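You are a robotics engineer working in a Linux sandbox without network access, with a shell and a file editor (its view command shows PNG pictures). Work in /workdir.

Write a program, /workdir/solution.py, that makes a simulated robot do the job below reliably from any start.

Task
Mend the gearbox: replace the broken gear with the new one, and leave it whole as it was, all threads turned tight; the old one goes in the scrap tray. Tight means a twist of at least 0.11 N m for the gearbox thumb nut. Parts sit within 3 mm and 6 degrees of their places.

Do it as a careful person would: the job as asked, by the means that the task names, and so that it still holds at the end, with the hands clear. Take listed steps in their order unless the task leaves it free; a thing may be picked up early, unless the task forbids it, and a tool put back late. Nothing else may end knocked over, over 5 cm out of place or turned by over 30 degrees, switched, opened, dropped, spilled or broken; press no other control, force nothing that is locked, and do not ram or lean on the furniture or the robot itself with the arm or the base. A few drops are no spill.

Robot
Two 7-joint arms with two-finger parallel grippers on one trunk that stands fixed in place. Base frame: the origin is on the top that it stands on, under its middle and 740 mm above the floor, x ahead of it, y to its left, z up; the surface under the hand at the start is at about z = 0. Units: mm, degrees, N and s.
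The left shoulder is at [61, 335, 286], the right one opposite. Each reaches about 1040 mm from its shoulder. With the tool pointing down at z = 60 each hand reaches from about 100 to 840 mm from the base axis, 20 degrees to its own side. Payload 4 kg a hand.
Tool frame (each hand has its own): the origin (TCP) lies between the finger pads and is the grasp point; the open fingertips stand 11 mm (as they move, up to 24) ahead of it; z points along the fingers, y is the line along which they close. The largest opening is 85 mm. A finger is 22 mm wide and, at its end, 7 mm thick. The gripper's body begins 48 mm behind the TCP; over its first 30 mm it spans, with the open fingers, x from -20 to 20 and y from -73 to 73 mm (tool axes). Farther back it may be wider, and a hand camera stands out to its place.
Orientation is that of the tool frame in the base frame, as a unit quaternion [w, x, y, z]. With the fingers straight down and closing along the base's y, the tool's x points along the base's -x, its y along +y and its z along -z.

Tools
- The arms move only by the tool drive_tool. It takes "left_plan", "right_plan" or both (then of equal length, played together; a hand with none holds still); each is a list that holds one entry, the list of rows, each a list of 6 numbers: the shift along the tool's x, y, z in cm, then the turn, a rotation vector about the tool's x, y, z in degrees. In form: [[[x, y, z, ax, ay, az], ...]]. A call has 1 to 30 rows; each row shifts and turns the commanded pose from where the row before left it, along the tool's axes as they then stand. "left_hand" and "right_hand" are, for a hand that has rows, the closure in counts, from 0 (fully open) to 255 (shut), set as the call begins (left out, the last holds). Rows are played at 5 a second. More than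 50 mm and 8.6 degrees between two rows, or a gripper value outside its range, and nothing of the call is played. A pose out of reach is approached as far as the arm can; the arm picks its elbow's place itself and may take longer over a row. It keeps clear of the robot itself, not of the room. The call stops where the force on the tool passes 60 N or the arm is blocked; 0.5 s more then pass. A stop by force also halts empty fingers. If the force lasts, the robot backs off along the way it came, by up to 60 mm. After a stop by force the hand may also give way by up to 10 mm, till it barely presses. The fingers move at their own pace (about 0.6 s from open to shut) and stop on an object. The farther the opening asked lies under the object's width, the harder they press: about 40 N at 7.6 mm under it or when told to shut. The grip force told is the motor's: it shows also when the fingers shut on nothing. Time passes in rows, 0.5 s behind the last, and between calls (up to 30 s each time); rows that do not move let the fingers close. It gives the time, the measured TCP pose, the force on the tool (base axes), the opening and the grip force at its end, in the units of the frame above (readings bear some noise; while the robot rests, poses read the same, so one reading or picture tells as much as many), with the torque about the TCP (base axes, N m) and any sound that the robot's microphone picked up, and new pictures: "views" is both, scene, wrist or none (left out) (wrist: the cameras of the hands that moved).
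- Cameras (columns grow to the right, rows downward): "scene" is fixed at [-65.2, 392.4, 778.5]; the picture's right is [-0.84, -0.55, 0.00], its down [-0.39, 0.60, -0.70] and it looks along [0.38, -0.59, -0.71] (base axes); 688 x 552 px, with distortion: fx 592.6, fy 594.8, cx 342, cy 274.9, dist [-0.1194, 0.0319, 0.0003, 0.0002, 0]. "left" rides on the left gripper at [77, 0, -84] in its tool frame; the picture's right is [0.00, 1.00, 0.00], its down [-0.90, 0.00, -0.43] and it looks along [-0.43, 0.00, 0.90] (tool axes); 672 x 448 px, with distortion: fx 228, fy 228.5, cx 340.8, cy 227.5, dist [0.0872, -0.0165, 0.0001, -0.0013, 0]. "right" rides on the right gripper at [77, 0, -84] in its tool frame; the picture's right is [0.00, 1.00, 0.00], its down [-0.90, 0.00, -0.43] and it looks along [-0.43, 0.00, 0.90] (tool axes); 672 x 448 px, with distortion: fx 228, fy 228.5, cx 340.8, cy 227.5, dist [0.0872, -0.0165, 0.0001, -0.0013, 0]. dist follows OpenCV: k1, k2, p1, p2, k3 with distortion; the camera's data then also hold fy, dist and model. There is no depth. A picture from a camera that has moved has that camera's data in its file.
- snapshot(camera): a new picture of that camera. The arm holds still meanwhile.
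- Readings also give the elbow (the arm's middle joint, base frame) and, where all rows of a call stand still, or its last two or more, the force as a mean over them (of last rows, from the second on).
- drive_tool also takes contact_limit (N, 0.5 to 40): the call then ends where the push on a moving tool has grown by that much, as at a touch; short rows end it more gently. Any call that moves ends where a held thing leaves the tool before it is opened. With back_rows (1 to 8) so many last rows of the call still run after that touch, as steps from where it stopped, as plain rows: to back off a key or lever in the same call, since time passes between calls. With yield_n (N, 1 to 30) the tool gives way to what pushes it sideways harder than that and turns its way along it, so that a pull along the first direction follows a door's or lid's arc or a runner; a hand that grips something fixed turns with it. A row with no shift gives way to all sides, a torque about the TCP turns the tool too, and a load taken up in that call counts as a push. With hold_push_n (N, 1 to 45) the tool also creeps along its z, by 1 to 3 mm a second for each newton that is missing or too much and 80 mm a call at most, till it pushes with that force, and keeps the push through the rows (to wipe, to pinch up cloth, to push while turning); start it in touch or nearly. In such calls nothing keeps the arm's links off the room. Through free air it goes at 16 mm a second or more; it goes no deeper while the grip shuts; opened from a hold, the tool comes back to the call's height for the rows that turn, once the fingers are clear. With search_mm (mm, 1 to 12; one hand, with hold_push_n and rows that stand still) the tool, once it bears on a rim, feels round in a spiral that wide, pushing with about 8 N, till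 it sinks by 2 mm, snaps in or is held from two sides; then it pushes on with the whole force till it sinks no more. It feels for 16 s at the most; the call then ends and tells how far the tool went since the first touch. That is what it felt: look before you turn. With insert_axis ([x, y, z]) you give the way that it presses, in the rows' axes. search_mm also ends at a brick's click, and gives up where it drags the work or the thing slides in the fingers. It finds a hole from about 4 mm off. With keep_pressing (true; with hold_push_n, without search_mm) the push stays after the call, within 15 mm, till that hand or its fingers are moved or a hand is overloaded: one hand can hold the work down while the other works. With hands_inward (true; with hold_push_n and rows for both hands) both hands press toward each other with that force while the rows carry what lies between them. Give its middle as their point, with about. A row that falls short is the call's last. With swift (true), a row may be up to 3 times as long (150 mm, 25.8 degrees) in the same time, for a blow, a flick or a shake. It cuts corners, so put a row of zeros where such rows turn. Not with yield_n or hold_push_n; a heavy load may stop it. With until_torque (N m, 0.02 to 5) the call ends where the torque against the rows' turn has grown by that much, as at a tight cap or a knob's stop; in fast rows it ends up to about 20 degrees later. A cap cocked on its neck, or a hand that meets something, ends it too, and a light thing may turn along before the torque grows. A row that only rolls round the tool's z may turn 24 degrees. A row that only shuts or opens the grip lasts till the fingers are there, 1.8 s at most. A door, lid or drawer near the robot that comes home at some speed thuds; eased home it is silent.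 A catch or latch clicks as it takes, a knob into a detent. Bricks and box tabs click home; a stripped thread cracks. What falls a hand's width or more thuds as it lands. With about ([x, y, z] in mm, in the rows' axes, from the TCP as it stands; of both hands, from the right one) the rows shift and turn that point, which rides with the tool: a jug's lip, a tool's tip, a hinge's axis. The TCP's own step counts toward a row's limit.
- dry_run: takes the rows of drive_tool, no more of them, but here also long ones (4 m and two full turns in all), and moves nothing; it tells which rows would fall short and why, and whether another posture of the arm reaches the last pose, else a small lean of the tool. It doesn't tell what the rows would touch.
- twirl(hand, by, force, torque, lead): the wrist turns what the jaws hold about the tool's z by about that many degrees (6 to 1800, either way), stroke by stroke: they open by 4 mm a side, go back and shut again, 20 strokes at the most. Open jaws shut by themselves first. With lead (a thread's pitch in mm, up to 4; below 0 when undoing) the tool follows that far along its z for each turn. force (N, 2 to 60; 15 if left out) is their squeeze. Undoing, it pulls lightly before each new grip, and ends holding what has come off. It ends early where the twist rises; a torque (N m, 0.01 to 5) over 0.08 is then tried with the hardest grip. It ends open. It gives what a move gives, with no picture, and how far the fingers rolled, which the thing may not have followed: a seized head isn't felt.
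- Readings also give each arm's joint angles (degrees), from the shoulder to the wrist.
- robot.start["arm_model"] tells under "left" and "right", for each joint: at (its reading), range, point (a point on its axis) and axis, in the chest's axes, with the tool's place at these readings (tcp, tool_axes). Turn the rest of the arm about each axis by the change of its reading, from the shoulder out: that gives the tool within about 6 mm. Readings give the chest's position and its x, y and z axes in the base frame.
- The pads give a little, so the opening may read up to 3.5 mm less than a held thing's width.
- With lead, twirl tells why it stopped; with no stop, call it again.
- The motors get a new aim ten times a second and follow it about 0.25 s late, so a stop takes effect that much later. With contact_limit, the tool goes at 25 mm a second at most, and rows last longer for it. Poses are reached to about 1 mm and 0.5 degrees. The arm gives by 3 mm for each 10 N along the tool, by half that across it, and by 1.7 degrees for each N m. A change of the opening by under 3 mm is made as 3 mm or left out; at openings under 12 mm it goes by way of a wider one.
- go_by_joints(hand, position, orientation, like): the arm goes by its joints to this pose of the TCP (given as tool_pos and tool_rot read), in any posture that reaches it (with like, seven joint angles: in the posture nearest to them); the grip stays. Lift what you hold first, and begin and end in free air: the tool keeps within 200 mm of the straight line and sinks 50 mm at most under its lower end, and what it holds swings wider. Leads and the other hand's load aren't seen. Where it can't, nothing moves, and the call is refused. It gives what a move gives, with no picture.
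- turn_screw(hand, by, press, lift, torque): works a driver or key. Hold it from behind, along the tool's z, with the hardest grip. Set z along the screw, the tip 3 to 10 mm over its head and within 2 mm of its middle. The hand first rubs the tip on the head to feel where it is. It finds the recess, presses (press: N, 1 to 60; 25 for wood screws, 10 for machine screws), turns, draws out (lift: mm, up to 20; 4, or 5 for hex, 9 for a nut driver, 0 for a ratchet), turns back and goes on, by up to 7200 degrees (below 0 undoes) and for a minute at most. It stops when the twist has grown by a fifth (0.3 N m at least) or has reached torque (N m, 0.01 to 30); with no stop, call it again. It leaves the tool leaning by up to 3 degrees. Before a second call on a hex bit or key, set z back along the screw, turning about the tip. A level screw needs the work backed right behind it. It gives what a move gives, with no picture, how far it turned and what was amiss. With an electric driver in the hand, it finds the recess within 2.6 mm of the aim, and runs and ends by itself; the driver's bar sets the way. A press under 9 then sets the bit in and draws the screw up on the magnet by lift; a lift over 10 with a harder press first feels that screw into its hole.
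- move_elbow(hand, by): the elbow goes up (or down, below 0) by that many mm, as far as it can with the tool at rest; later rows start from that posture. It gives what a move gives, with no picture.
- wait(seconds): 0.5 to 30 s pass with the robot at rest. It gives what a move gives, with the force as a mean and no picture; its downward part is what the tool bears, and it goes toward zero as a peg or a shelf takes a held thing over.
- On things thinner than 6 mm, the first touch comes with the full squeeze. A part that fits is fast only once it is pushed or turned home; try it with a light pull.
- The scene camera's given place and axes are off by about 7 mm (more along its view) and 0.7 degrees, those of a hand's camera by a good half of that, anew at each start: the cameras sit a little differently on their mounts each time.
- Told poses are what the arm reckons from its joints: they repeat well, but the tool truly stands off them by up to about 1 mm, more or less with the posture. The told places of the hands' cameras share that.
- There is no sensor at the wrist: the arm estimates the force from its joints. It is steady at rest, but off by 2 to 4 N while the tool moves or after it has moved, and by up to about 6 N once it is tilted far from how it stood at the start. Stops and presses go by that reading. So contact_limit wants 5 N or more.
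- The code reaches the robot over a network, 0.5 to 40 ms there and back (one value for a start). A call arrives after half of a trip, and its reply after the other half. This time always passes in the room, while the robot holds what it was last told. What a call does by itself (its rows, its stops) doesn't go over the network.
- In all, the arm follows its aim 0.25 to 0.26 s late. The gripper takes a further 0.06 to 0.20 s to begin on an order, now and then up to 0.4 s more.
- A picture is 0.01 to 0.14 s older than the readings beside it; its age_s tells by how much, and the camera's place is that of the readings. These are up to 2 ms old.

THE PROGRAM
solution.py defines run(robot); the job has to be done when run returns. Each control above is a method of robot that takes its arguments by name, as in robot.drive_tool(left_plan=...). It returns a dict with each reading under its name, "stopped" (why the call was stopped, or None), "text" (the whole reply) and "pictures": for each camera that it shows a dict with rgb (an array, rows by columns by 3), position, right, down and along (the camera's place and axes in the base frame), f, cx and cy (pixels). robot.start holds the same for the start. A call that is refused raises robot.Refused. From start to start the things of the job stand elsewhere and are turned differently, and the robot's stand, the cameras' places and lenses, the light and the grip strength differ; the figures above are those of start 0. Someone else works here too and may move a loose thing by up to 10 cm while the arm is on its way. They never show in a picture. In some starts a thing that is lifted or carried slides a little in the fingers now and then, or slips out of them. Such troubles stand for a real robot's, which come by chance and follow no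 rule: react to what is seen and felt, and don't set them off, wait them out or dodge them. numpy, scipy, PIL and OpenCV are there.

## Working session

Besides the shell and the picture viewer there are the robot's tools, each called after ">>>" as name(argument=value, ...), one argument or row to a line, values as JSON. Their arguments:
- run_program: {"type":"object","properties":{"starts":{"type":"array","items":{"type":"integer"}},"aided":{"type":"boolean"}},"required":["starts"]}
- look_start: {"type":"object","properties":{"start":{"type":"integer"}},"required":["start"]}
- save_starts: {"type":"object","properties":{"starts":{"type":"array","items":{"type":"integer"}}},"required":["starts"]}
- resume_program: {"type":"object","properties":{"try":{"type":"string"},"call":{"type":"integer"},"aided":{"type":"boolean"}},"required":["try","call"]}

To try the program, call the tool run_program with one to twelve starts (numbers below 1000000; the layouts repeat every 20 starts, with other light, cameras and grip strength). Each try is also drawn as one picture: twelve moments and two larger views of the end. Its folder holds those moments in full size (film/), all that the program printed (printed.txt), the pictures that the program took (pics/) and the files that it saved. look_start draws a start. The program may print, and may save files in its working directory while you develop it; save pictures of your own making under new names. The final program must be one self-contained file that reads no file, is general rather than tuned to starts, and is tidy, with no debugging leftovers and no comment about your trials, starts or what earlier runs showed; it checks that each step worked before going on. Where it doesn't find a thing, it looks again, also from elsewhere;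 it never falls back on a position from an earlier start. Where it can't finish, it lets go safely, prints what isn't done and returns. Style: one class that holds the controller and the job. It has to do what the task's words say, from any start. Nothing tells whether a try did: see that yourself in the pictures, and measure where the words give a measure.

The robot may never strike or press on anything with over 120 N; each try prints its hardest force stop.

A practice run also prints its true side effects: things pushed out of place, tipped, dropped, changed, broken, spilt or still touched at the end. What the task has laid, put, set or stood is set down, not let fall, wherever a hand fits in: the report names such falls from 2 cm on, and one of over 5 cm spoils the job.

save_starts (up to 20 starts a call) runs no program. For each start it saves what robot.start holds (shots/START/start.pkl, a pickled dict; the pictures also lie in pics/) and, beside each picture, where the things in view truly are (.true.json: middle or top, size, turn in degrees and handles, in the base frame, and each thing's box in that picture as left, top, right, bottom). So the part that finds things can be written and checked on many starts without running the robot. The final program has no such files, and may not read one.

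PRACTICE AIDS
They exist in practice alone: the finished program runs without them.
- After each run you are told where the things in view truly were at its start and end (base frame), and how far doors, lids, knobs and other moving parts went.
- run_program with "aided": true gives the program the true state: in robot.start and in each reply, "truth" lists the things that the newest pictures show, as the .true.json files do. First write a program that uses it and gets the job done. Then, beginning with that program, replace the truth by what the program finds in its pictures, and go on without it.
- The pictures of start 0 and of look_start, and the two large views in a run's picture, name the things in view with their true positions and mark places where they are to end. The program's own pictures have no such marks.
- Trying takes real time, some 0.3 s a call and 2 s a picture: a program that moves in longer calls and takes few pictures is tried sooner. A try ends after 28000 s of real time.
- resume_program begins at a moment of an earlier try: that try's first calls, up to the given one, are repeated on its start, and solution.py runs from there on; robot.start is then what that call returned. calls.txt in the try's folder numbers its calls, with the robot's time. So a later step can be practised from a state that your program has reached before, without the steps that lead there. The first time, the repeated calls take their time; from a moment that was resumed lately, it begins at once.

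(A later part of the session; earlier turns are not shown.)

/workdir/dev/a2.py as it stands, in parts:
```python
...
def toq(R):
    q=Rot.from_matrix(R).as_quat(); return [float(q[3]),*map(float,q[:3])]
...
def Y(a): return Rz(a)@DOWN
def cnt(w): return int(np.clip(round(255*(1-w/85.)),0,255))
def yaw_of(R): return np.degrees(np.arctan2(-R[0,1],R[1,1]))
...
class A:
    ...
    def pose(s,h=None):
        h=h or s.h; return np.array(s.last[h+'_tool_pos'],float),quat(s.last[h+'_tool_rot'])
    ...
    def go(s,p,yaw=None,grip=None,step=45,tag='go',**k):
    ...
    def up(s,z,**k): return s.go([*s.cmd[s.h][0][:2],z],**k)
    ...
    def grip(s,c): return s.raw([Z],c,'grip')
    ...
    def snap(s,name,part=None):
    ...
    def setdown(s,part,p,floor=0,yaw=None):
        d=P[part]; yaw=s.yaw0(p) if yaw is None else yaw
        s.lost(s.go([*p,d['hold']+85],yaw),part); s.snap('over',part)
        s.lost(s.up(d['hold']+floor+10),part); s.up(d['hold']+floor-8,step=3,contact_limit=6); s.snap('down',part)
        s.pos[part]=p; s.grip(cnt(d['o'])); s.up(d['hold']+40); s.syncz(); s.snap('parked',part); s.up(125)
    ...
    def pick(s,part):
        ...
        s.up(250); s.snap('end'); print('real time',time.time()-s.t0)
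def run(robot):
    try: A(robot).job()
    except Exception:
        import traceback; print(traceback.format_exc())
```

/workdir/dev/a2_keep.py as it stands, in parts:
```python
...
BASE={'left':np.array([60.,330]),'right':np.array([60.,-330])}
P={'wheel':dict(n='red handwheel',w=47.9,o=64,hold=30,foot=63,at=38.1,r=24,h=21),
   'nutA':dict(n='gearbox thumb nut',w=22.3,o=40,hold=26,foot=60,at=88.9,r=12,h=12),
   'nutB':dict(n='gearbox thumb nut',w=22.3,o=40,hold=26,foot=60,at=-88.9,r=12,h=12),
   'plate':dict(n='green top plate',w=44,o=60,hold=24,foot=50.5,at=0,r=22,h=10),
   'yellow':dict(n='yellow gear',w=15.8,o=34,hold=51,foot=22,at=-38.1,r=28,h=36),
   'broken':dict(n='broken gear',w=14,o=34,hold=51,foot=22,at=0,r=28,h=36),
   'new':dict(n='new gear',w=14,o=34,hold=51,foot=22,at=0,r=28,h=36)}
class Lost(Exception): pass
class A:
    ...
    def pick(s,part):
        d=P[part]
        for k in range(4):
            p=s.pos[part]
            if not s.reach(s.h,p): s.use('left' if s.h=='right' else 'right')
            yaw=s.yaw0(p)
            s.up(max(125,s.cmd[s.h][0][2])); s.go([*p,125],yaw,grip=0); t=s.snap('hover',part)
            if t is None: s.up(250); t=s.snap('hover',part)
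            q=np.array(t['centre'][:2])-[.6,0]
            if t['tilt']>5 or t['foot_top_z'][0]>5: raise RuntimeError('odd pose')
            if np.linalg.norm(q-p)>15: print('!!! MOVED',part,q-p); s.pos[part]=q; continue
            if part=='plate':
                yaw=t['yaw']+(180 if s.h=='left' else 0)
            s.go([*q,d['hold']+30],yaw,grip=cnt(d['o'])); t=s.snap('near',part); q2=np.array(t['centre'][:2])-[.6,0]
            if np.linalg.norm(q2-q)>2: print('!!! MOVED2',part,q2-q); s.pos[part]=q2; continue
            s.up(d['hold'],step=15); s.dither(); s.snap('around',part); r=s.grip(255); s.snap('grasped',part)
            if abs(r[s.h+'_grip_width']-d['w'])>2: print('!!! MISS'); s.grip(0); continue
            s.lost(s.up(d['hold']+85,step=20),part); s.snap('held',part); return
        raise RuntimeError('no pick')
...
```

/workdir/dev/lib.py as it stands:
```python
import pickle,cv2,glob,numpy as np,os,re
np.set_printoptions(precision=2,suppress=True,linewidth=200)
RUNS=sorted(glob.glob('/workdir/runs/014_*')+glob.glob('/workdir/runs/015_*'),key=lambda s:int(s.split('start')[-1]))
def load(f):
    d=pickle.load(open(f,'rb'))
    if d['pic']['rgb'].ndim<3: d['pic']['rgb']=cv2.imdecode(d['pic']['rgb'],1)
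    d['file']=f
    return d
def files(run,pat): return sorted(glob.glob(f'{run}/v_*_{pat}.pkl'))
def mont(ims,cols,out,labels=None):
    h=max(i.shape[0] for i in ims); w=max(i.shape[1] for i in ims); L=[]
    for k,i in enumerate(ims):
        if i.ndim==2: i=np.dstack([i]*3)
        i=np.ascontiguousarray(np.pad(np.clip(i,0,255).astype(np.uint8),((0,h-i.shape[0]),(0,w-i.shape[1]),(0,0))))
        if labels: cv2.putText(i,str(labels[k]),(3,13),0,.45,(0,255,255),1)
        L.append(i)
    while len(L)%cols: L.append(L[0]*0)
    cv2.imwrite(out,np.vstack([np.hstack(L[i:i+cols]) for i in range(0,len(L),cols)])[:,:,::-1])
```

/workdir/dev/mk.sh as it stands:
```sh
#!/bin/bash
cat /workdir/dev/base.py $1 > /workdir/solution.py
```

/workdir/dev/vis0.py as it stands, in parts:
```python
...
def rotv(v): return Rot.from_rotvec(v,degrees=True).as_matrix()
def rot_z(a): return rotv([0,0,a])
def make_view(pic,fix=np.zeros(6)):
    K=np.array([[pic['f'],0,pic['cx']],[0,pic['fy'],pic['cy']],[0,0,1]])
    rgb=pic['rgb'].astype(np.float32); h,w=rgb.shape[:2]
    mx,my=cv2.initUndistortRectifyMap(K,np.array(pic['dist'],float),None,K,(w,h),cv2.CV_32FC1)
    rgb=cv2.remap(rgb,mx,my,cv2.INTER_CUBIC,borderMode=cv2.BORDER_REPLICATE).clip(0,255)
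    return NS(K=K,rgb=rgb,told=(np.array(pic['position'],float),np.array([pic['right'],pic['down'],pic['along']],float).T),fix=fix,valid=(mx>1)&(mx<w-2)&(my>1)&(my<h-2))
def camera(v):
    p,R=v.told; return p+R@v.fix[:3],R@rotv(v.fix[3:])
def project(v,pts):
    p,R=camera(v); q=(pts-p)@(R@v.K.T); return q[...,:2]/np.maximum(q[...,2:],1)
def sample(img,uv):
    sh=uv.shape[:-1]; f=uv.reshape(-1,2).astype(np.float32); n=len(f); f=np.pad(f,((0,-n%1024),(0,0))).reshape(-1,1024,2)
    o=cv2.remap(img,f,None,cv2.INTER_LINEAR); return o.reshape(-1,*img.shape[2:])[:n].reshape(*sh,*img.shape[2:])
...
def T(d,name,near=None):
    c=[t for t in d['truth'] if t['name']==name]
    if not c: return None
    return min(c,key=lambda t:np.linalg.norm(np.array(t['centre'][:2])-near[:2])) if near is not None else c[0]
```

View /workdir/dev/a.png

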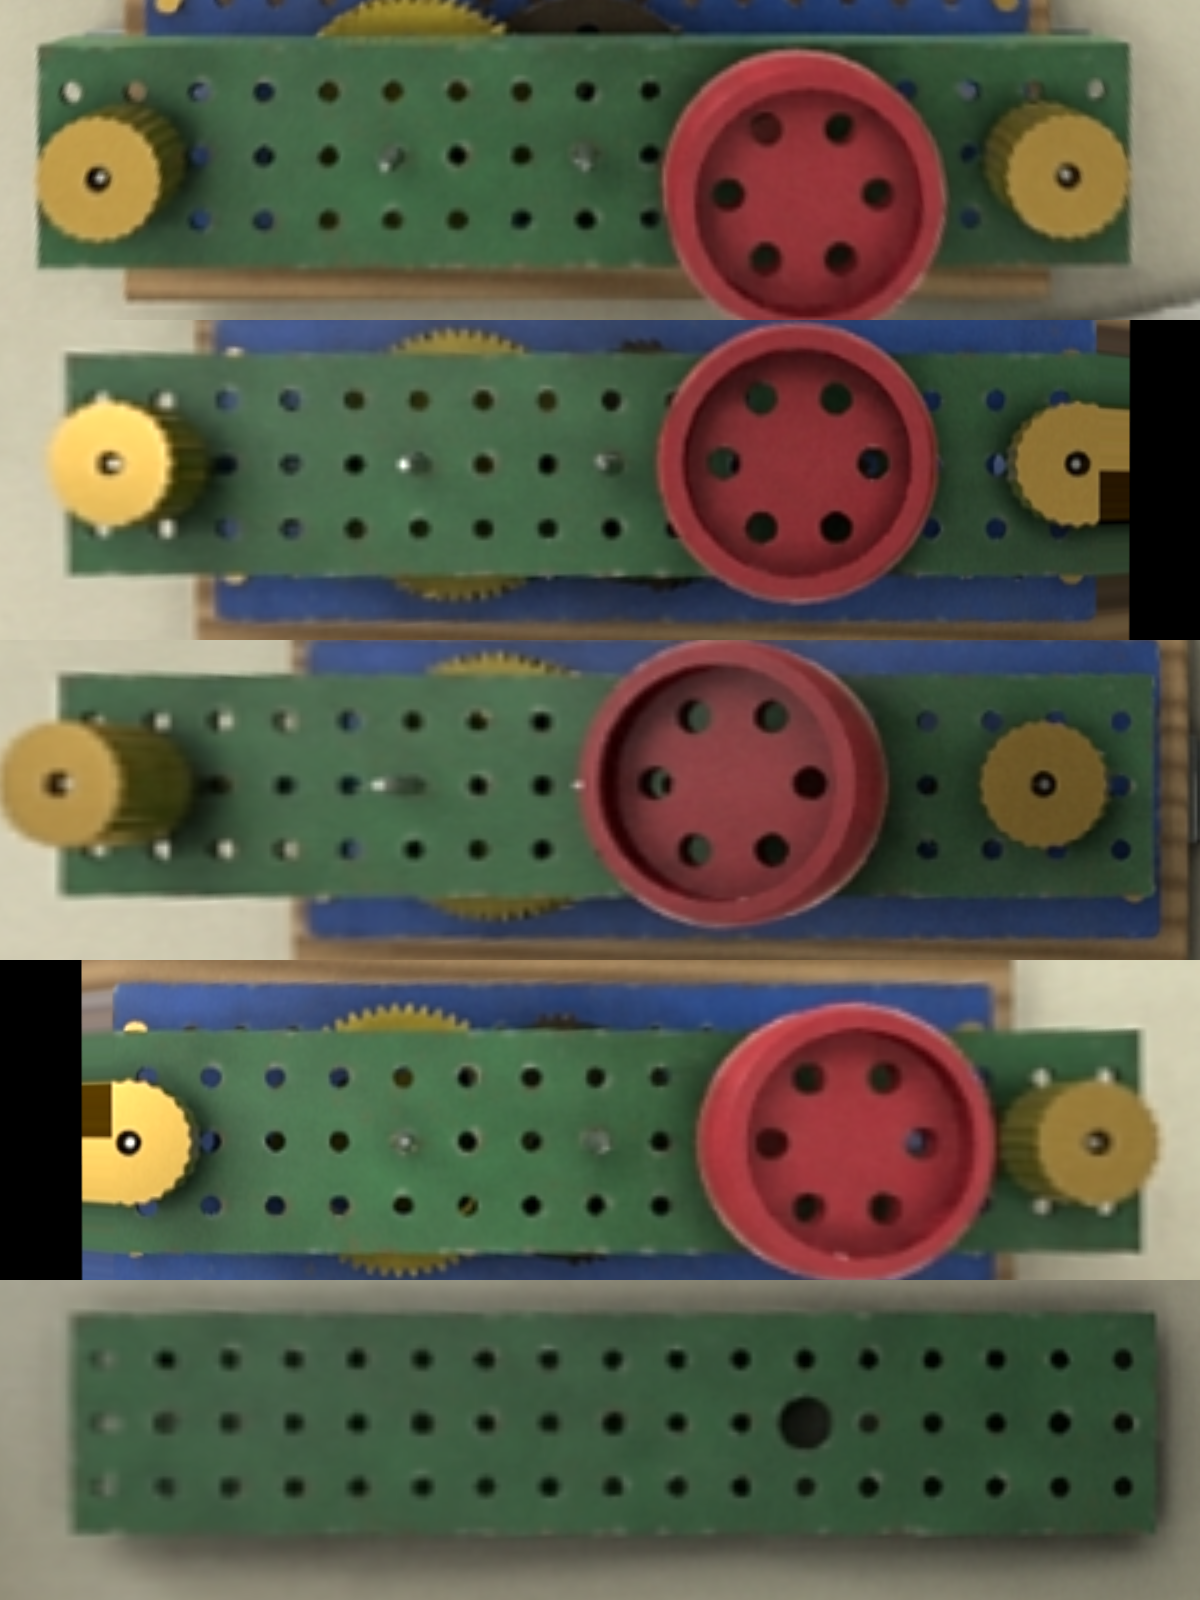

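```bash
cd /workdir/dev; cat > vis1.py <<'EOF'
from vis0 import *
PITCH=12.7
def unit(v): return v/np.maximum(np.linalg.norm(v,axis=-1,keepdims=True),1e-9)
def circle(r,z,at=(0,0),gap=2.5):
    a=np.linspace(0,2*np.pi,max(8,4*int(r*np.pi/2/gap+.5)),endpoint=False); c,s=np.cos(a),np.sin(a)
    return np.c_[at[0]+r*c,at[1]+r*s,z+0*a,-s,c,0*a]
def line(a,b,gap=2.5):
    a,b=np.array(a,float),np.array(b,float); n=max(1,int(np.linalg.norm(b-a)/gap))
    return np.c_[a+(np.arange(n)[:,None]+.5)/n*(b-a),np.tile(unit(b-a),(n,1))]
def rectangle(l,w,z,gap=4):
    c=[(l,w,z),(-l,w,z),(-l,-w,z),(l,-w,z)]
    return np.vstack([line(c[i-1],c[i],gap) for i in range(4)])
def features(v):
    c=np.log(cv2.GaussianBlur(v.rgb,(0,0),.7)+12); L=c.mean(2,keepdims=True)
    v.tone=np.ascontiguousarray(L+2.0*(c-L))
def edge_rows(v,X,D,reach):
    uv=project(v,X); t=unit(project(v,X+D)-uv); n=t[:,::-1]*[1,-1]
    ok=sample(v.valid.astype(np.float32),uv)>.99
    X,uv,n,t=X[ok],uv[ok],n[ok],t[ok]
    if not len(X): return X,n,np.zeros(0),np.zeros(0)
    s=np.arange(-reach-1,reach+1.01,.5)
    prof=sample(v.tone,uv[:,None]+s[:,None]*n[:,None])
    g=np.linalg.norm(prof[:,2:]-prof[:,:-2],axis=2); s=s[1:-1]
    a,b,c=g[:,:-2],g[:,1:-1],g[:,2:]; s=s[1:-1]
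    merit=np.where((b>=a)&(b>c),np.sqrt(b)*np.exp(-.5*(s/(.7*reach))**2),0)
    k=merit.argmax(1); i=np.arange(len(k)); a,b,c=a[i,k],b[i,k],c[i,k]
    off=s[k]+.25*(a-c)/np.minimum(a-2*b+c,-1e-6)
    w=np.where(merit[i,k]>0,b*b/(b*b+.12**2),0)
    return X,n,np.where(w>0,off,0),w
def jac(v,X,n):
    p,R=camera(v); q=(X-p)@R; f=np.diag(v.K)[:2]; m=n*f/q[:,2:]
    return np.c_[m,-(m*q[:,:2]).sum(1)/q[:,2]]@R.T
def solve(J,r,w,prior,x0,scale):
    x=np.zeros(J.shape[1]); P=np.diag(1/np.array(prior,float)**2)
    for _ in range(6):
        e=r-J@x; W=w/(1+(e/scale)**2)**2/.5**2
        x=np.linalg.solve(J.T@(W[:,None]*J)+P,J.T@(W*r)-P@x0)
    return x,r-J@x
HOLES=[(i*PITCH,j*PITCH) for i in range(-8,9) for j in(-1,0,1)]
PL=np.vstack([rectangle(108,22,0)]+[circle(2.15,0,h) for h in HOLES if h[1] or round(h[0]/PITCH) not in(-7,7,-3,0,3)])
def covered(v,X,G,R):
    eye=camera(v)[0]; bad=np.zeros(len(X),bool)
    for at,r,z0,z1 in((-38.1,26,63,85),(88.9,13,60,73),(-88.9,13,60,73)):
        for z in np.linspace(z0,z1,5):
            Q=X+(eye-X)*((z-X[:,2:])/(eye[2]-X[:,2:])); bad|=np.linalg.norm((Q-G-R[:,0]*at)[:,:2],axis=1)<r
    return bad
def calibrate(views,G,yaw,fix,reaches=(3,3,2,1.5,1.5)):
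    G=np.array(G,float); fix=fix.copy()
    for reach in reaches:
        R=rot_z(yaw); Js=[];rs=[];ws=[];ids=[]
        for k,v in enumerate(views):
            v.fix=fix; X=PL[:,:3]@R.T+G; D=PL[:,3:]@R.T; ok=~covered(v,X,G,R)
            X,n,r,w=edge_rows(v,X[ok],D[ok],reach); g=jac(v,X,n); p,C=camera(v)
            Js.append(np.c_[g[:,:2],np.cross(X-G,g)[:,2]*np.pi/180,-g@C,-np.cross(X-p,g)@C*np.pi/180]); rs.append(r); ws.append(w); ids.append(0*r+k)
        w=np.concatenate(ws)
        x,e=solve(np.vstack(Js),np.concatenate(rs),w*.1,[50,50,10,3,3,3,.5,.5,.5],np.r_[0,0,0,fix],reach*.6)
        G[:2]+=x[:2]; yaw+=x[2]; fix=fix+x[3:]
    for v in views: v.fix=fix
    return G,yaw,fix,np.median(abs(e[w>.5]))
def edge_maps(v,sig=1.):
    gx=cv2.Sobel(v.tone,-1,1,0,scale=1/8); gy=cv2.Sobel(v.tone,-1,0,1,scale=1/8)
    J=cv2.GaussianBlur(np.dstack([(gx*gx).sum(2),(gy*gy).sum(2),(gx*gy).sum(2)]),(0,0),.5)
    tr=J[...,0]+J[...,1]; d=(tr+.5*cv2.GaussianBlur(tr,(0,0),2.5)+.04**2)/1.3
    v.edge=cv2.GaussianBlur(np.dstack([(J[...,1]-J[...,0])/d,-2*J[...,2]/d])*v.valid[...,None],(0,0),sig)
def scores(v,X,D,shifts):
    uv=project(v,X); t=unit(project(v,X+D)-uv); m=np.c_[t[:,0]**2-t[:,1]**2,2*t[:,0]*t[:,1]]
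    return (sample(v.edge,project(v,X+shifts[:,None]))*m).sum(2).mean(1)
def grid(r,step):
    a=np.arange(-r,r+.01,step); return np.array([(x,y,0) for x in a for y in a])
def single(v,G,yaw,r=7):
    R=rot_z(yaw); X=PL[:,:3]@R.T+G; D=PL[:,3:]@R.T; ok=~covered(v,X,G,R); S=grid(r,.7)
    sc=scores(v,X[ok],D[ok],S); return S[sc.argmax()],sc.max()
if __name__=='__main__':
    out={}
    for r in RUNS:
        fs=files(r,'cal_')
        for hand in('left','right'):
            ds=[d for d in map(load,fs) if d['hand']==hand]
            if not ds: continue
            G=np.array([*T(ds[0],'green top plate')['centre'][:2],60.]); views=[make_view(d['pic']) for d in ds]
            for v in views: features(v); edge_maps(v)
            sh=[single(v,G,-90) for v in views]
            # coarse: camera shift that explains the per-view offsets
            A=np.vstack([np.c_[np.eye(2),-camera(v)[1][:2]] for v in views]+[np.c_[np.zeros((3,2)),np.eye(3)*.1]]); b=np.r_[np.concatenate([s[0][:2] for s in sh]),0,0,0]
            x=np.linalg.lstsq(A,b,rcond=None)[0]
            g,yaw,fix,e=calibrate(views,G+[*x[:2],0],-90,np.r_[x[2:],0,0,0])
            out[r,hand]=fix,g,yaw
            res=[calibrate([v],g,yaw,fix,(1.5,))[3] for v in views]
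            print(r[-8:],hand[0],len(ds),'G',(g-G)[:2],'%.2f'%yaw,'fix',fix,'med %.2f'%e,'sc',np.array([s[1] for s in sh]))
    pickle.dump(out,open('cal.pkl','wb'))
EOF
time python vis1.py
```

```text
4_start1 l 4 G [ 0.54 -0.35] -90.09 fix [ 1.43 -0.51 -2.71 -0.15  0.13 -0.09] med 0.56 sc [0.48 0.47 0.52 0.44]
4_start1 r 4 G [-0.87 -0.87] -90.01 fix [ 4.09  2.45  3.48 -0.26  0.41 -0.27] med 0.54 sc [0.48 0.43 0.41 0.47]
5_start1 l 4 G [ 0.73 -0.75] -90.28 fix [ 2.56 -0.13 -2.59 -0.06 -0.23 -0.03] med 0.66 sc [0.49 0.49 0.54 0.44]
5_start1 r 4 G [-0.6  -0.81] -89.76 fix [ 3.77  2.45  3.74 -0.28  0.55 -0.5 ] med 0.53 sc [0.48 0.41 0.39 0.48]
4_start2 l 4 G [0.79 0.91] -89.80 fix [ 1.13 -2.3  -7.97 -0.34 -0.05 -0.42] med 0.64 sc [0.29 0.26 0.28 0.29]
4_start2 r 4 G [0.49 0.12] -90.06 fix [ 0.27  0.06 -9.02 -0.12  0.31 -0.01] med 0.54 sc [0.31 0.28 0.25 0.27]
5_start3 l 4 G [0.88 0.39] -90.02 fix [-4.34  2.86 -1.16 -0.62 -0.2  -0.27] med 0.53 sc [0.44 0.49 0.49 0.39]
5_start3 r 4 G [1.31 0.65] -90.25 fix [ 0.88 -2.01 -4.16 -0.12  0.17 -0.22] med 0.53 sc [0.42 0.37 0.34 0.45]
5_start4 l 4 G [0.33 0.67] -90.06 fix [ 0.06 -0.28  7.61 -0.04 -0.11 -0.21] med 0.63 sc [0.3  0.3  0.27 0.32]
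5_start4 r 4 G [0.62 0.34] -90.08 fix [ 3.22  0.76  2.17 -0.19  0.11  0.16] med 0.54 sc [0.51 0.47 0.48 0.54]
5_start5 l 4 G [ 0.53 -0.82] -89.89 fix [ 2.74 -1.36 -5.04  0.03 -0.05  0.35] med 0.57 sc [0.42 0.44 0.45 0.38]
5_start5 r 4 G [1.37 1.23] -89.99 fix [ 0.02 -0.59 -8.5   0.15 -0.17 -0.03] med 0.54 sc [0.28 0.27 0.25 0.24]
5_start6 l 4 G [ 1.23 -0.94] -90.22 fix [ 3.15  1.4   2.73 -0.39  0.23  0.21] med 0.68 sc [0.48 0.49 0.53 0.45]
5_start6 r 4 G [ 0.69 -1.81] -90.18 fix [ 0.79  1.64  2.45 -0.11 -0.28 -0.06] med 0.62 sc [0.52 0.45 0.47 0.5 ]
5_start7 l 4 G [ 0.15 -1.78] -90.10 fix [ 2.5  -3.44 -2.69 -0.11 -0.16 -0.14] med 0.68 sc [0.52 0.51 0.56 0.46]
5_start7 r 4 G [ 0.48 -0.51] -90.14 fix [-0.93  1.3   0.53  0.01  0.35  0.37] med 0.55 sc [0.53 0.48 0.49 0.54]
5_start8 l 4 G [0.85 1.04] -89.94 fix [ 0.49  0.15 -1.84 -0.16  0.04 -0.43] med 0.60 sc [0.5  0.5  0.55 0.45]
5_start8 r 4 G [ 1.03 -1.37] -90.21 fix [ 2.85  1.31  3.37 -0.47  0.05  0.38] med 0.54 sc [0.5  0.45 0.47 0.51]
5_start9 l 4 G [0.49 1.1 ] -90.05 fix [ 0.56  3.49 -6.6  -0.3  -0.45 -0.19] med 0.53 sc [0.3  0.26 0.25 0.29]
5_start9 r 4 G [0.29 0.61] -90.11 fix [-0.4   2.09  4.12 -0.58  0.08 -0.17] med 0.62 sc [0.46 0.41 0.41 0.48]
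_start11 l 4 G [-0.59  0.02] -90.64 fix [ 1.03  2.06 -0.58  0.12 -0.02  0.06] med 0.60 sc [0.5  0.49 0.54 0.44]
_start11 r 4 G [-0.7   0.63] -90.23 fix [ 0.14 -0.18  4.17 -0.48  0.29 -0.13] med 0.70 sc [0.39 0.37 0.35 0.44]
_start12 l 4 G [-0.35 -0.28] -89.80 fix [-0.73  0.06 -6.21 -0.4   0.01 -0.02] med 0.64 sc [0.35 0.33 0.32 0.32]
_start12 r 4 G [-0.7 -1. ] -90.02 fix [-0.05  0.59  5.58 -0.19 -0.28  0.1 ] med 0.58 sc [0.36 0.38 0.36 0.39]
_start14 l 4 G [-0.76  0.05] -89.84 fix [ 4.13 -2.55 -2.17 -0.48  0.05 -0.32] med 0.63 sc [0.52 0.51 0.56 0.49]
_start14 r 4 G [ 0.15 -0.37] -90.09 fix [ 0.29 -0.18 -6.69  0.3  -0.03 -0.09] med 0.61 sc [0.37 0.36 0.32 0.37]
_start15 l 4 G [ 0.92 -0.91] -89.99 fix [-0.53 -2.62 -1.81 -0.22  0.    0.43] med 0.61 sc [0.5  0.53 0.55 0.47]
_start15 r 4 G [ 0.88 -1.57] -89.78 fix [ 0.85  2.05  5.11 -0.4  -0.17 -0.27] med 0.56 sc [0.46 0.42 0.38 0.45]
_start17 l 4 G [-0.52  0.86] -90.03 fix [ 2.17  3.49 -4.41 -0.15  0.05 -0.04] med 0.58 sc [0.37 0.33 0.36 0.34]
_start17 r 4 G [-0.42 -0.05] -89.98 fix [ 4.3  -0.41 -2.07 -0.47 -0.05  0.48] med 0.57 sc [0.48 0.41 0.37 0.48]
real	0m7.918s
user	0m8.419s
sys	0m0.227s
```

```bash
cd /workdir/dev; cat > t1.py <<'EOF'
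from vis1 import *
cal=pickle.load(open('cal.pkl','rb'))
nrect=len(rectangle(108,22,0))
for r in RUNS[:9:2]:
  for hand in('right',):
    fix,G,yaw=cal[r,hand]
    for d in map(load,files(r,'cal_')):
        if d['hand']!=hand: continue
        v=make_view(d['pic'],fix); features(v); g=G.copy(); R=rot_z(yaw)
        for reach in(3,2,1.5,1.5):
            X=PL[:,:3]@R.T+g; D=PL[:,3:]@R.T; ok=~covered(v,X,g,R)
            X,n,rr,w=edge_rows(v,X[ok],D[ok],reach); J=jac(v,X,n)
            x,e=solve(np.c_[J,np.cross(X-g,J)*np.pi/180],rr,w,[5,5,5,1,1,1],np.zeros(6),1); g+=x[:3]; R=rotv(x[3:])@R
        L=(X-g)@R; rect=(abs(L[:,0])>107.9)|(abs(L[:,1])>21.9); sc=np.linalg.norm(J[:,:2],axis=1)
        print(r[-7:],g-G,Rot.from_matrix(R@rot_z(yaw).T).as_rotvec(degrees=True),'med %.2f'%np.median(abs(e[w>.5])),'holes %.2f'%np.median((e/sc)[~rect&(w>.5)]),'side %.2f'%np.median((e/sc)[(abs(L[:,1])>21.9)&(w>.5)]),'end %.2f'%np.median((e/sc)[(abs(L[:,0])>107.9)&(w>.5)]),'w %.2f'%w.mean(),d['pic']['age_s'])
EOF
python t1.py
```

```text
_start1 [-0.16  0.54  0.  ] [-0.4  -0.1  -0.11] med 0.44 holes 0.36 side -0.00 end 0.02 w 0.77 0.019
_start1 [ 0.01 -0.53  0.96] [ 0.66 -1.37 -0.13] med 0.47 holes 0.46 side 0.03 end 0.59 w 0.85 0.022
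_start1 [-0.06 -0.04 -0.16] [-0.15  0.45 -0.02] med 0.43 holes 0.40 side 0.08 end 0.02 w 0.85 0.046
_start1 [0.07 0.05 0.48] [-0.64  0.6  -0.04] med 0.46 holes 0.28 side 0.01 end -0.12 w 0.75 0.031
_start2 [ 0.07  0.35 -0.09] [-0.44  0.42 -0.13] med 0.52 holes 0.57 side 0.04 end 0.04 w 0.85 0.033
_start2 [ 0.01 -0.59  0.34] [0.74 0.33 0.  ] med 0.45 holes 0.49 side -0.01 end -0.01 w 0.92 0.02
_start2 [-0.03  0.32 -0.16] [ 0.39  0.5  -0.03] med 0.45 holes 0.46 side 0.06 end -0.37 w 0.91 0.038
_start2 [-0.03  0.09 -0.11] [-0.44 -0.14  0.01] med 0.53 holes 0.52 side -0.09 end -0.11 w 0.95 0.047
_start4 [ 0.08 -0.23 -0.01] [0.43 0.39 0.25] med 0.50 holes 0.53 side 0.02 end 0.03 w 0.86 0.047
_start4 [-0.05 -0.64  0.29] [ 0.66  0.46 -0.07] med 0.41 holes 0.49 side -0.06 end -0.20 w 0.90 0.045
_start4 [-0.03  0.04  0.13] [ 0.13 -0.19 -0.07] med 0.44 holes 0.57 side 0.01 end -0.15 w 0.91 0.024
_start4 [ 0.02 -0.08 -0.11] [ 0.26 -0.46 -0.01] med 0.49 holes 0.50 side -0.15 end -0.32 w 0.89 0.024
_start6 [ 0.43 -0.67 -0.02] [0.71 0.46 0.32] med 0.47 holes 0.40 side 0.05 end 0.01 w 0.66 0.03
_start6 [-0.04  0.75  0.17] [-0.43  0.41  0.06] med 0.54 holes 0.53 side -0.13 end 0.09 w 0.78 0.04
_start6 [-0.03 -0.02  0.22] [ 0.18  0.03 -0.04] med 0.49 holes 0.58 side 0.07 end -0.23 w 0.84 0.018
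_start6 [-0.1  -0.1   0.21] [0.51 0.02 0.07] med 0.52 holes 0.31 side -0.21 end -0.01 w 0.67 0.022
_start8 [ 0.3  -0.2  -0.22] [0.33 0.96 0.24] med 0.49 holes 0.47 side 0.06 end -0.05 w 0.84 0.034
_start8 [-0.07 -0.19  0.92] [ 0.7   0.61 -0.01] med 0.50 holes 0.55 side 0.01 end -0.15 w 0.88 0.019
_start8 [ 0.01 -0.07  0.06] [-0.01 -0.17 -0.03] med 0.49 holes 0.49 side 0.07 end -0.08 w 0.90 0.036
_start8 [ 0.02 -0.1   0.02] [ 0.06 -0.14 -0.08] med 0.51 holes 0.42 side -0.13 end -0.09 w 0.84 0.027
```

```bash
cd /workdir/dev; sed -i 's/circle(2.15,0,h)/circle(1.75,0,h)/' vis1.py; python vis1.py | awk '{print $1,$2,$(NF-6),$(NF-5)}' | head -4; python t1.py | head -4; cat > t2.py <<'EOF'
from vis1 import *
cal=pickle.load(open('cal.pkl','rb'))
names={'new gear':None,'yellow gear':None,'red handwheel':None,'gearbox thumb nut':None}
rs=np.arange(1,32,.25); zs=np.arange(-2,40,.25); a=np.linspace(0,2*np.pi,48,endpoint=False)
acc={n:np.zeros((2,len(zs),len(rs))) for n in names}; cn={n:0 for n in names}
for r in RUNS[1:]:
    if '014' in r: continue
    for f in sorted(glob.glob(r+'/v_*')):
        if not re.search('hover|near|parked|cal',f): continue
        d=load(f); 
        if d['hand']!='right': continue
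        fix,G,yaw=cal[r,d['hand']]; v=None
        for t in d['truth']:
            if t['name'] in names and t['foot_top_z'][0]<1 and t['tilt']<1:
                c=np.array([*t['centre'][:2],0.])
                if v is None: v=make_view(d['pic'],fix); features(v); edge_maps(v,.5)
                eye=camera(v)[0]
                if np.linalg.norm(eye-c)>260: continue
                u=project(v,c)
                if not(50<u[0]<620 and 40<u[1]<275): continue
                toward=np.arctan2(*(eye-c)[1::-1])
                for half in(0,1):
                    aa=toward+np.linspace(-1.3,1.3,14)+np.pi*half
                    X=c+np.stack(np.broadcast_arrays(rs[None,:,None]*np.cos(aa),rs[None,:,None]*np.sin(aa),zs[:,None,None]),-1); D=np.c_[-np.sin(aa),np.cos(aa),0*aa]
                    uv=project(v,X); tt=unit(project(v,X+D)-uv); m=np.stack([tt[...,0]**2-tt[...,1]**2,2*tt[...,0]*tt[...,1]],-1)
                    acc[t['name']][half]+=(sample(v.edge,uv)*m).sum(-1).mean(-1)
                cn[t['name']]+=1
print(cn)
ims=[]
for n in names:
    A=acc[n]/cn[n]; im=np.hstack([A[0][::-1,::-1],A[1][::-1]]); im=cv2.applyColorMap((np.clip(im/im.max(),0,1)**1.5*255).astype(np.uint8),cv2.COLORMAP_JET)[:,:,::-1]
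    ims.append(cv2.resize(im,None,fx=2.5,fy=2.5))
    from scipy import ndimage
    for half in(0,1):
        B=A[half]; pk=np.argwhere((B==ndimage.maximum_filter(B,9))&(B>.2))
        print(n,'near' if half==0 else 'far',[(float(rs[j]),float(zs[i]),round(float(B[i,j]),2)) for i,j in pk])
mont(ims,2,'a.png',list(names))
EOF
time python t2.py
```

```text
4_start1 l med 0.44
4_start1 r med 0.43
5_start1 l med 0.44
5_start1 r med 0.43
_start1 [ 0.12 -0.1  -0.25] [ 0.21 -0.32  0.05] med 0.40 holes 0.33 side 0.06 end -0.01 w 0.89 0.019
_start1 [ 0.01 -0.06  0.27] [ 0.12  0.37 -0.05] med 0.42 holes 0.25 side -0.04 end 0.51 w 0.91 0.022
_start1 [0.04 0.16 0.18] [-0.32  1.43  0.02] med 0.44 holes 0.21 side 0.17 end 0.27 w 0.90 0.046
_start1 [-0.03 -0.03 -0.06] [-0.17 -0.34  0.  ] med 0.34 holes 0.18 side -0.09 end -0.42 w 0.91 0.031
{'new gear': 26, 'yellow gear': 34, 'red handwheel': 63, 'gearbox thumb nut': 90}
new gear near [(30.25, -0.25, 0.67), (9.25, 8.75, 0.49), (6.75, 35.75, 0.49), (2.5, 36.0, 0.46)]
new gear far [(29.25, 10.5, 0.66), (2.5, 36.0, 0.45), (5.75, 37.0, 0.32)]
yellow gear near [(29.5, 19.0, 0.64), (6.75, 19.75, 0.61), (7.25, 34.75, 0.62), (2.25, 35.75, 0.6)]
yellow gear far [(29.5, 20.75, 0.85), (8.25, 35.0, 0.22), (2.5, 36.25, 0.6)]
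red handwheel near [(23.0, 13.25, 0.82), (18.75, 18.75, 0.5), (19.25, 21.5, 0.51)]
red handwheel far [(23.75, 17.75, 0.75), (19.5, 21.25, 0.74)]
gearbox thumb nut near [(11.0, 3.25, 0.77), (11.25, 11.5, 0.77), (2.25, 12.0, 0.51)]
gearbox thumb nut far [(11.25, 12.25, 0.9), (2.25, 12.75, 0.53)]
real	0m24.606s
user	0m24.870s
sys	0m1.294s
```

View /workdir/dev/a.png

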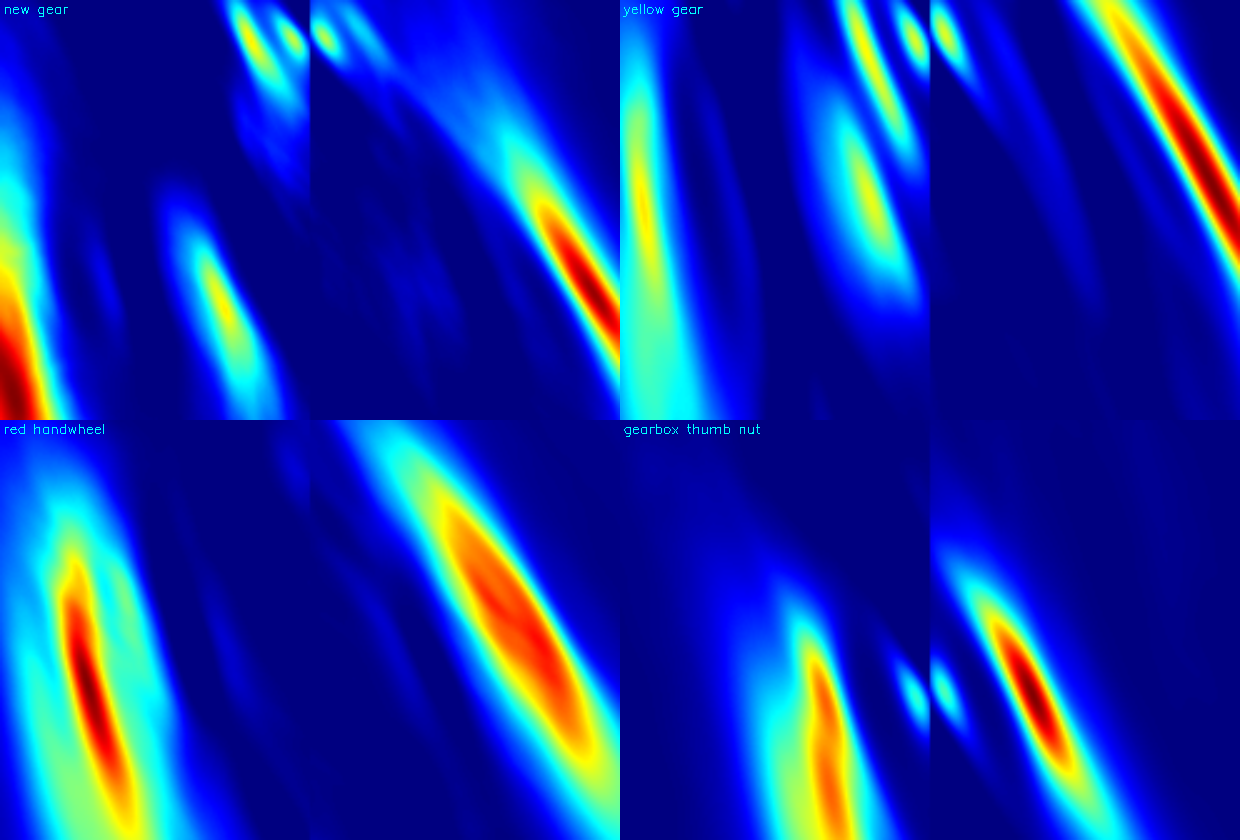

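```bash
cd /workdir; grep -nE "^park|parked" runs/015_start4/printed.txt | cut -c1-150; grep -n -B3 "TRUTH 51 " runs/015_start4/printed.txt | cut -c1-130; grep -A2 "TRUTH 51 " runs/015_start4/printed.txt | cut -c1-130; grep -E "TRUTH 52" runs/015_start4/printed.txt; awk '$2>295 && $2<325' runs/015_start4/calls.txt | tr '\n' ';'
```

```text
21:park plate [184. 116.] 46.0
22:park wheel [276.  -4.] 44.0
23:park yellow [ 384. -260.] 48.0
24:park nutA [388. 144.] 48.0
25:park nutB [ 288. -200.] 45.688820407423826
45:    TRUTH 17 parked wheel [276.0, -4.0, 11.0] -90.0 tilt 0 in tool [ 0.3  0.4 58.7]
79:    TRUTH 23 parked nutA [388.0, 144.0, 6.0] -155.0 tilt 0 in tool [-0.3  0.1 59.5]
113:    TRUTH 29 parked nutB [288.0, -201.0, 6.0] -138.0 tilt 0 in tool [-0.7 -0.9 60.1]
133:    TRUTH 36 parked plate [184.0, 116.0, 5.0] -90.0 tilt 0 in tool [-0.4 -0.  58. ]
153:    TRUTH 43 parked yellow [384.0, -261.0, 18.0] -90.0 tilt 0 in tool [-0.5 -0.3 73.1]
179:    TRUTH 51 parked broken [187.0, -116.0, 22.0] -90.0 tilt 0 in tool [ 0.1  0.1 68.9]
176-    TRUTH 50 down broken [187.0, -116.0, 22.0] -90.0 tilt 0 in tool [-0.4  0.3 33.5]
177- 331.3 grip     l [ 187.2 -116.4   55.4] yaw 90.3 e [ 0.2 -1.4 -0.1] [0.1 0.1 0.3] F [-0.4, -0.3, 1.1] Tz -0.07 w 34.3 0.1 j [
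178- 332.0 go       l [ 187.3 -115.9   90.9] yaw 90.3 e [ 0.3 -0.9 -0.1] [-0.   0.2  0.3] F [0.3, -0.3, -2.4] Tz 0.07 w 34.3 0.0 j
179:    TRUTH 51 parked broken [187.0, -116.0, 22.0] -90.0 tilt 0 in tool [ 0.1  0.1 68.9]
    TRUTH 51 parked broken [187.0, -116.0, 22.0] -90.0 tilt 0 in tool [ 0.1  0.1 68.9]
 332.8 go       l [ 186.9 -115.9  125.4] yaw 90.3 e [-0.1 -0.9  0.4] [-0.   0.2  0.3] F [-0.2, 0.2, -2.1] Tz -0.09 w 34.3 0.0 j [ 
 333.5 go       l [ 186.8 -116.1  125. ] yaw 90.3 e [-0.2 -1.1  0. ] [0.1 0.1 0.3] F [-0.3, 0.0, -2.2] Tz -0.1 w 34.3 0.0 j [ 9 22
    TRUTH 52 hover new [280.0, 198.0, 18.0] 179.0 tilt 0 in tool [ -0.9  -1.1 107.9]
148 295.8 s drive_tool;149 295.9 s snapshot;150 298.0 s drive_tool;151 298.0 s snapshot;152 299.7 s drive_tool;153 301.4 s drive_tool;154 301.4 s snapshot;155 302.5 s drive_tool;156 303.4 s drive_tool;157 303.4 s snapshot;158 304.2 s drive_tool;159 305.8 s drive_tool;160 308.0 s drive_tool;161 310.7 s drive_tool;162 312.2 s drive_tool;163 314.9 s drive_tool;164 314.9 s snapshot;165 316.3 s drive_tool;166 318.8 s drive_tool;167 319.5 s drive_tool;168 320.6 s drive_tool;169 320.6 s snapshot;170 322.8 s drive_tool;171 322.8 s snapshot;
```

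```bash
cd /workdir; python - <<'EOF'
s=open('dev/a2.py').read()
s=s[:s.index('def run(robot):')]+'''
def run(robot):
    s=A(robot); s.h='right'; s.G=np.array([388.,-50]); A.note=lambda s,res,tag:(setattr(s,'last',res),res)[1]
    s.cmd['right']=(s.pose()[0],Y(yaw_of(s.pose()[1]))); s.up(125)
    s.pos=dict(wheel=np.array([276.,-4]),nutA=np.array([388.,144]),nutB=np.array([288.,-200]),yellow=np.array([384.,-260]),new=np.array([280.,198]),plate=np.array([184.,116]))
    Rl=np.array([[0,0,-1],[1,0,0],[0,-1,0]],float).T
    Rl=np.array([[-1,0,0],[0,0,-1],[0,-1,0]],float).T
    robot.go_by_joints(hand='left',position=[400,200,300],orientation=toq(Rl))
    def side(part,tag):
        h=s.h; s.h='left'; s.snap(tag+part); s.h=h
    for part in['wheel','yellow','new','nutB','plate']:
        d=P[part]; home=s.pos[part].copy(); s.pick(part); s.go([310,60,125],90 if part!='plate' else 0); s.up(300+d['hold']-d['h']/2)
        if part!='plate': s.go([310,100,300+d['hold']-d['h']/2])
        side(part,'side'); s.up(350+d['hold']-d['h']/2); side(part,'under'); s.go([310,60,350]); s.up(135)
        s.setdown(part,home,yaw=-90)
    for part in['wheel','yellow','new','nutB','nutA']:
        d=P[part]
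        for k in range(4):
            p=s.pos[part]; s.up(125); s.go([*p,125],-90,grip=cnt(d['o'])); s.up(d['hold']); s.grip(255); s.up(d['hold']+85)
            spot={'wheel':[276,-4],'yellow':[340,-260],'new':[290,190],'nutB':[270,-200],'nutA':[300,90]}[part]
            s.go([spot[0],spot[1]-60,d['hold']+85],-60); s.go([spot[0],spot[1]+60,d['hold']+85],-100,grip=cnt(d['w']+8),step=15)
            s.grip(0); s.go([*spot,170],-90); s.pos[part]=np.array(spot,float); t=s.snap('drop',part)
            if not t: break
            s.pos[part]=np.array(t['centre'][:2]); s.go([*s.pos[part],125],-90); s.snap('hover',part)
            if t['tilt']>3 or t['foot_top_z'][0]>2:
                s.go([*s.pos[part],125],0); s.snap('hover',part); break
'''
open('solution.py','w').write(s)
EOF
```

```text
(no output)
```

>>> resume_program(
  try="015_start4",
  call=157,
  aided=true,
)

```text
start 4: the program ran to its end; ended at 691 s after 335 calls; force stops 0; side effects: none; picture: runs/018_start4/film.png
truly, at the start (base frame, mm): steel pinion middle [388.0, -12.0, 49.0], turned -90.0 degrees; new gear middle [280.0, 198.0, 18.0], turned 179.0 degrees; yellow gear middle [388.0, -88.0, 40.0], turned -90.0 degrees; green top plate middle [388.0, -50.0, 55.0], turned -90.0 degrees; gearbox thumb nut middle [388.0, 39.0, 66.0], turned -90.0 degrees; gearbox thumb nut middle [388.0, -139.0, 66.0], turned -90.0 degrees; red handwheel middle [388.0, -12.0, 74.0], turned -90.0 degrees; broken gear middle [388.0, -50.0, 40.0], turned -90.0 degrees; scrap tray top [187.0, -115.0, 4.0], turned -98.0 degrees; brass pole middle [478.0, 249.0, 47.0], turned -90.0 degrees; brass pole middle [478.0, 287.0, 47.0], turned -90.0 degrees; white horse middle [408.0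, 294.0, 22.0], turned -97.0 degrees; white horse middle [353.0, 289.0, 22.0], turned -87.0 degrees; brass pole middle [478.0, 325.0, 47.0], turned -90.0 degrees; leaflet middle [583.0, -64.0, 133.0], turned -78.0 degrees; brass pole middle [478.0, 363.0, 47.0], turned -90.0 degrees
truly, at the end (base frame, mm): steel pinion middle [388.0, -12.0, 49.0], turned -90.0 degrees; new gear middle [280.0, 198.0, 18.0], turned 178.0 degrees; yellow gear middle [246.0, -337.0, 18.0], turned -74.0 degrees; green top plate middle [184.0, 116.0, 5.0], turned -90.0 degrees; gearbox thumb nut middle [296.0, 111.0, 11.0], turned -175.0 degrees; gearbox thumb nut middle [270.0, -255.0, 6.0], turned -127.0 degrees; red handwheel middle [282.0, -54.0, 11.0], turned 171.0 degrees; broken gear middle [388.0, -50.0, 40.0], turned -90.0 degrees; scrap tray top [174.0, -118.0, 4.0], turned -85.0 degrees; white horse middle [353.0, 289.0, 22.0], turned -87.0 degrees; white horse middle [295.0, 315.0, 22.0], turned -95.0 degrees; brass pole middle [478.0, 249.0, 47.0], turned -90.0 degrees; white horse middle [408.0, 294.0, 22.0], turned -97.0 degrees; brass pole middle [478.0, 287.0, 47.0], turned -90.0 degrees; yellow flag middle [228.0, 322.0, 22.0], turned -90.0 degrees; brass pole middle [478.0, 325.0, 47.0], turned -90.0 degrees
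    TRUTH 54 hover wheel [271.0, -68.0, 11.0] 95.0 tilt 0 in tool [  0.6   0.8 113.8]
    TRUTH 55 drop wheel [268.0, -59.0, 11.0] 140.0 tilt 0 in tool [-55.6  -8.5 159. ]
    TRUTH 56 hover wheel [268.0, -59.0, 11.0] 140.0 tilt 0 in tool [  0.5   0.3 114.4]
    TRUTH 57 drop wheel [282.0, -54.0, 11.0] 171.0 tilt 0 in tool [-50.9   6.9 159.5]
    TRUTH 58 hover wheel [282.0, -54.0, 11.0] 171.0 tilt 0 in tool [  0.4   1.3 114.1]
    TRUTH 59 drop yellow [246.0, -337.0, 18.0] -74.0 tilt 180 in tool [-77.8 -91.7 151.6]
    TRUTH 60 hover yellow [246.0, -337.0, 18.0] -74.0 tilt 180 in tool [ -0.7   2.1 107.4]
    TRUTH 61 hover yellow [246.0, -337.0, 18.0] -74.0 tilt 180 in tool [ -1.8  -0.1 108.2]
    TRUTH 62 drop new [280.0, 198.0, 18.0] 178.0 tilt 0 in tool [ -0.7  53.6 154.6]
    TRUTH 63 hover new [280.0, 198.0, 18.0] 178.0 tilt 0 in tool [ -7.3  65.  109.9]
    TRUTH 64 drop new [280.0, 198.0, 18.0] 178.0 tilt 0 in tool [ -0.9  55.2 154.8]
    TRUTH 65 hover new [280.0, 198.0, 18.0] 178.0 tilt 0 in tool [ -7.8  65.5 108.7]
    TRUTH 66 drop new [280.0, 198.0, 18.0] 178.0 tilt 0 in tool [ -0.2  55.4 154.4]
    TRUTH 67 hover new [280.0, 198.0, 18.0] 178.0 tilt 0 in tool [ -7.7  65.2 108.6]
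    TRUTH 68 drop new [280.0, 198.0, 18.0] 178.0 tilt 0 in tool [  0.5  55.8 153.8]
    TRUTH 69 hover new [280.0, 198.0, 18.0] 178.0 tilt 0 in tool [ -7.8  65.4 108.7]
    TRUTH 70 drop nutB [278.0, -200.0, 6.0] -140.0 tilt 0 in tool [ -0.7   7.8 164.6]
    TRUTH 71 hover nutB [278.0, -200.0, 6.0] -140.0 tilt 0 in tool [  0.9  -0.5 119.2]
    TRUTH 72 drop nutB [270.0, -255.0, 6.0] -127.0 tilt 0 in tool [-54.3  -0.4 164.7]
    TRUTH 73 hover nutB [270.0, -255.0, 6.0] -127.0 tilt 0 in tool [  0.9   0.  119.3]
    TRUTH 74 drop nutB [270.0, -255.0, 6.0] -127.0 tilt 0 in tool [-55.8  -2.5 175.3]
    TRUTH 75 hover nutB [270.0, -255.0, 6.0] -127.0 tilt 0 in tool [ -0.   -1.7 130.8]
    TRUTH 76 drop nutB [270.0, -255.0, 6.0] -127.0 tilt 0 in tool [-54.7  -2.4 175.7]
    TRUTH 77 hover nutB [270.0, -255.0, 6.0] -127.0 tilt 0 in tool [  0.5  -1.4 131.1]
    TRUTH 78 drop nutA [388.0, 144.0, 6.0] -155.0 tilt 0 in tool [ 53.4  89.3 146.1]
    TRUTH 79 hover nutA [388.0, 144.0, 6.0] -155.0 tilt 0 in tool [ -0.8   1.9 101.3]
    TRUTH 80 drop nutA [296.0, 111.0, 11.0] -175.0 tilt 90 in tool [ 20.4  -3.  141.7]
    TRUTH 81 hover nutA [296.0, 111.0, 11.0] -175.0 tilt 90 in tool [-0.6  0.4 97.4]
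    TRUTH 82 hover nutA [296.0, 111.0, 11.0] -175.0 tilt 90 in tool [-1.3 -0.6 96.3]
```

```bash
cd /workdir/dev; cut -c1-110 ../runs/018_start4/printed.txt | head -56 | grep -vE "hover|near|around|grasped|over|down"; python -c "
from lib import *
r='/workdir/runs/018_start4'
fs=sorted(glob.glob(r+'/v_*side*'))+sorted(glob.glob(r+'/v_*under*'))
mont([load(f)['pic']['rgb'][0:300,190:490] for f in fs],5,'a.png',[os.path.basename(f) for f in fs])
" && echo ok
```

```text
    TRUTH 5 held wheel [275.0, -4.0, 95.0] -90.0 tilt 0 in tool [-0.6 -0.5 19.3]
    TRUTH 10 parked wheel [276.0, -4.0, 11.0] -90.0 tilt 0 in tool [-1.  -0.6 59.1]
    TRUTH 15 held yellow [384.0, -261.0, 103.0] -90.0 tilt 2 in tool [-0.3  0.4 33.7]
    TRUTH 20 parked yellow [384.0, -260.0, 18.0] -90.0 tilt 0 in tool [-0.2 -0.1 73.6]
   resync
    TRUTH 25 held new [279.0, 198.0, 104.0] 178.0 tilt 1 in tool [ 0.7 -0.1 32.3]
    TRUTH 30 parked new [280.0, 198.0, 18.0] 178.0 tilt 0 in tool [ 0.7  0.  73. ]
   resync
    TRUTH 35 held nutB [287.0, -201.0, 91.0] -138.0 tilt 0 in tool [ 0.   0.  20.2]
    TRUTH 40 parked nutB [288.0, -199.0, 6.0] -138.0 tilt 0 in tool [ 0.9 -0.7 59.9]
   resync
    TRUTH 45 held plate [183.0, 116.0, 90.0] -90.0 tilt 0 in tool [-0.2  0.6 19.4]
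    TRUTH 50 parked plate [184.0, 116.0, 5.0] -90.0 tilt 0 in tool [-0.3  0.1 58.8]
    TRUTH 51 drop wheel [285.0, -55.0, 11.0] -84.0 tilt 0 in tool [-50.7   9.8 159.8]
    TRUTH 53 drop wheel [271.0, -68.0, 11.0] 95.0 tilt 0 in tool [-64.7  -4.9 159.1]
    TRUTH 55 drop wheel [268.0, -59.0, 11.0] 140.0 tilt 0 in tool [-55.6  -8.5 159. ]
    TRUTH 57 drop wheel [282.0, -54.0, 11.0] 171.0 tilt 0 in tool [-50.9   6.9 159.5]
    TRUTH 59 drop yellow [246.0, -337.0, 18.0] -74.0 tilt 180 in tool [-77.8 -91.7 151.6]
    TRUTH 62 drop new [280.0, 198.0, 18.0] 178.0 tilt 0 in tool [ -0.7  53.6 154.6]
ok
```

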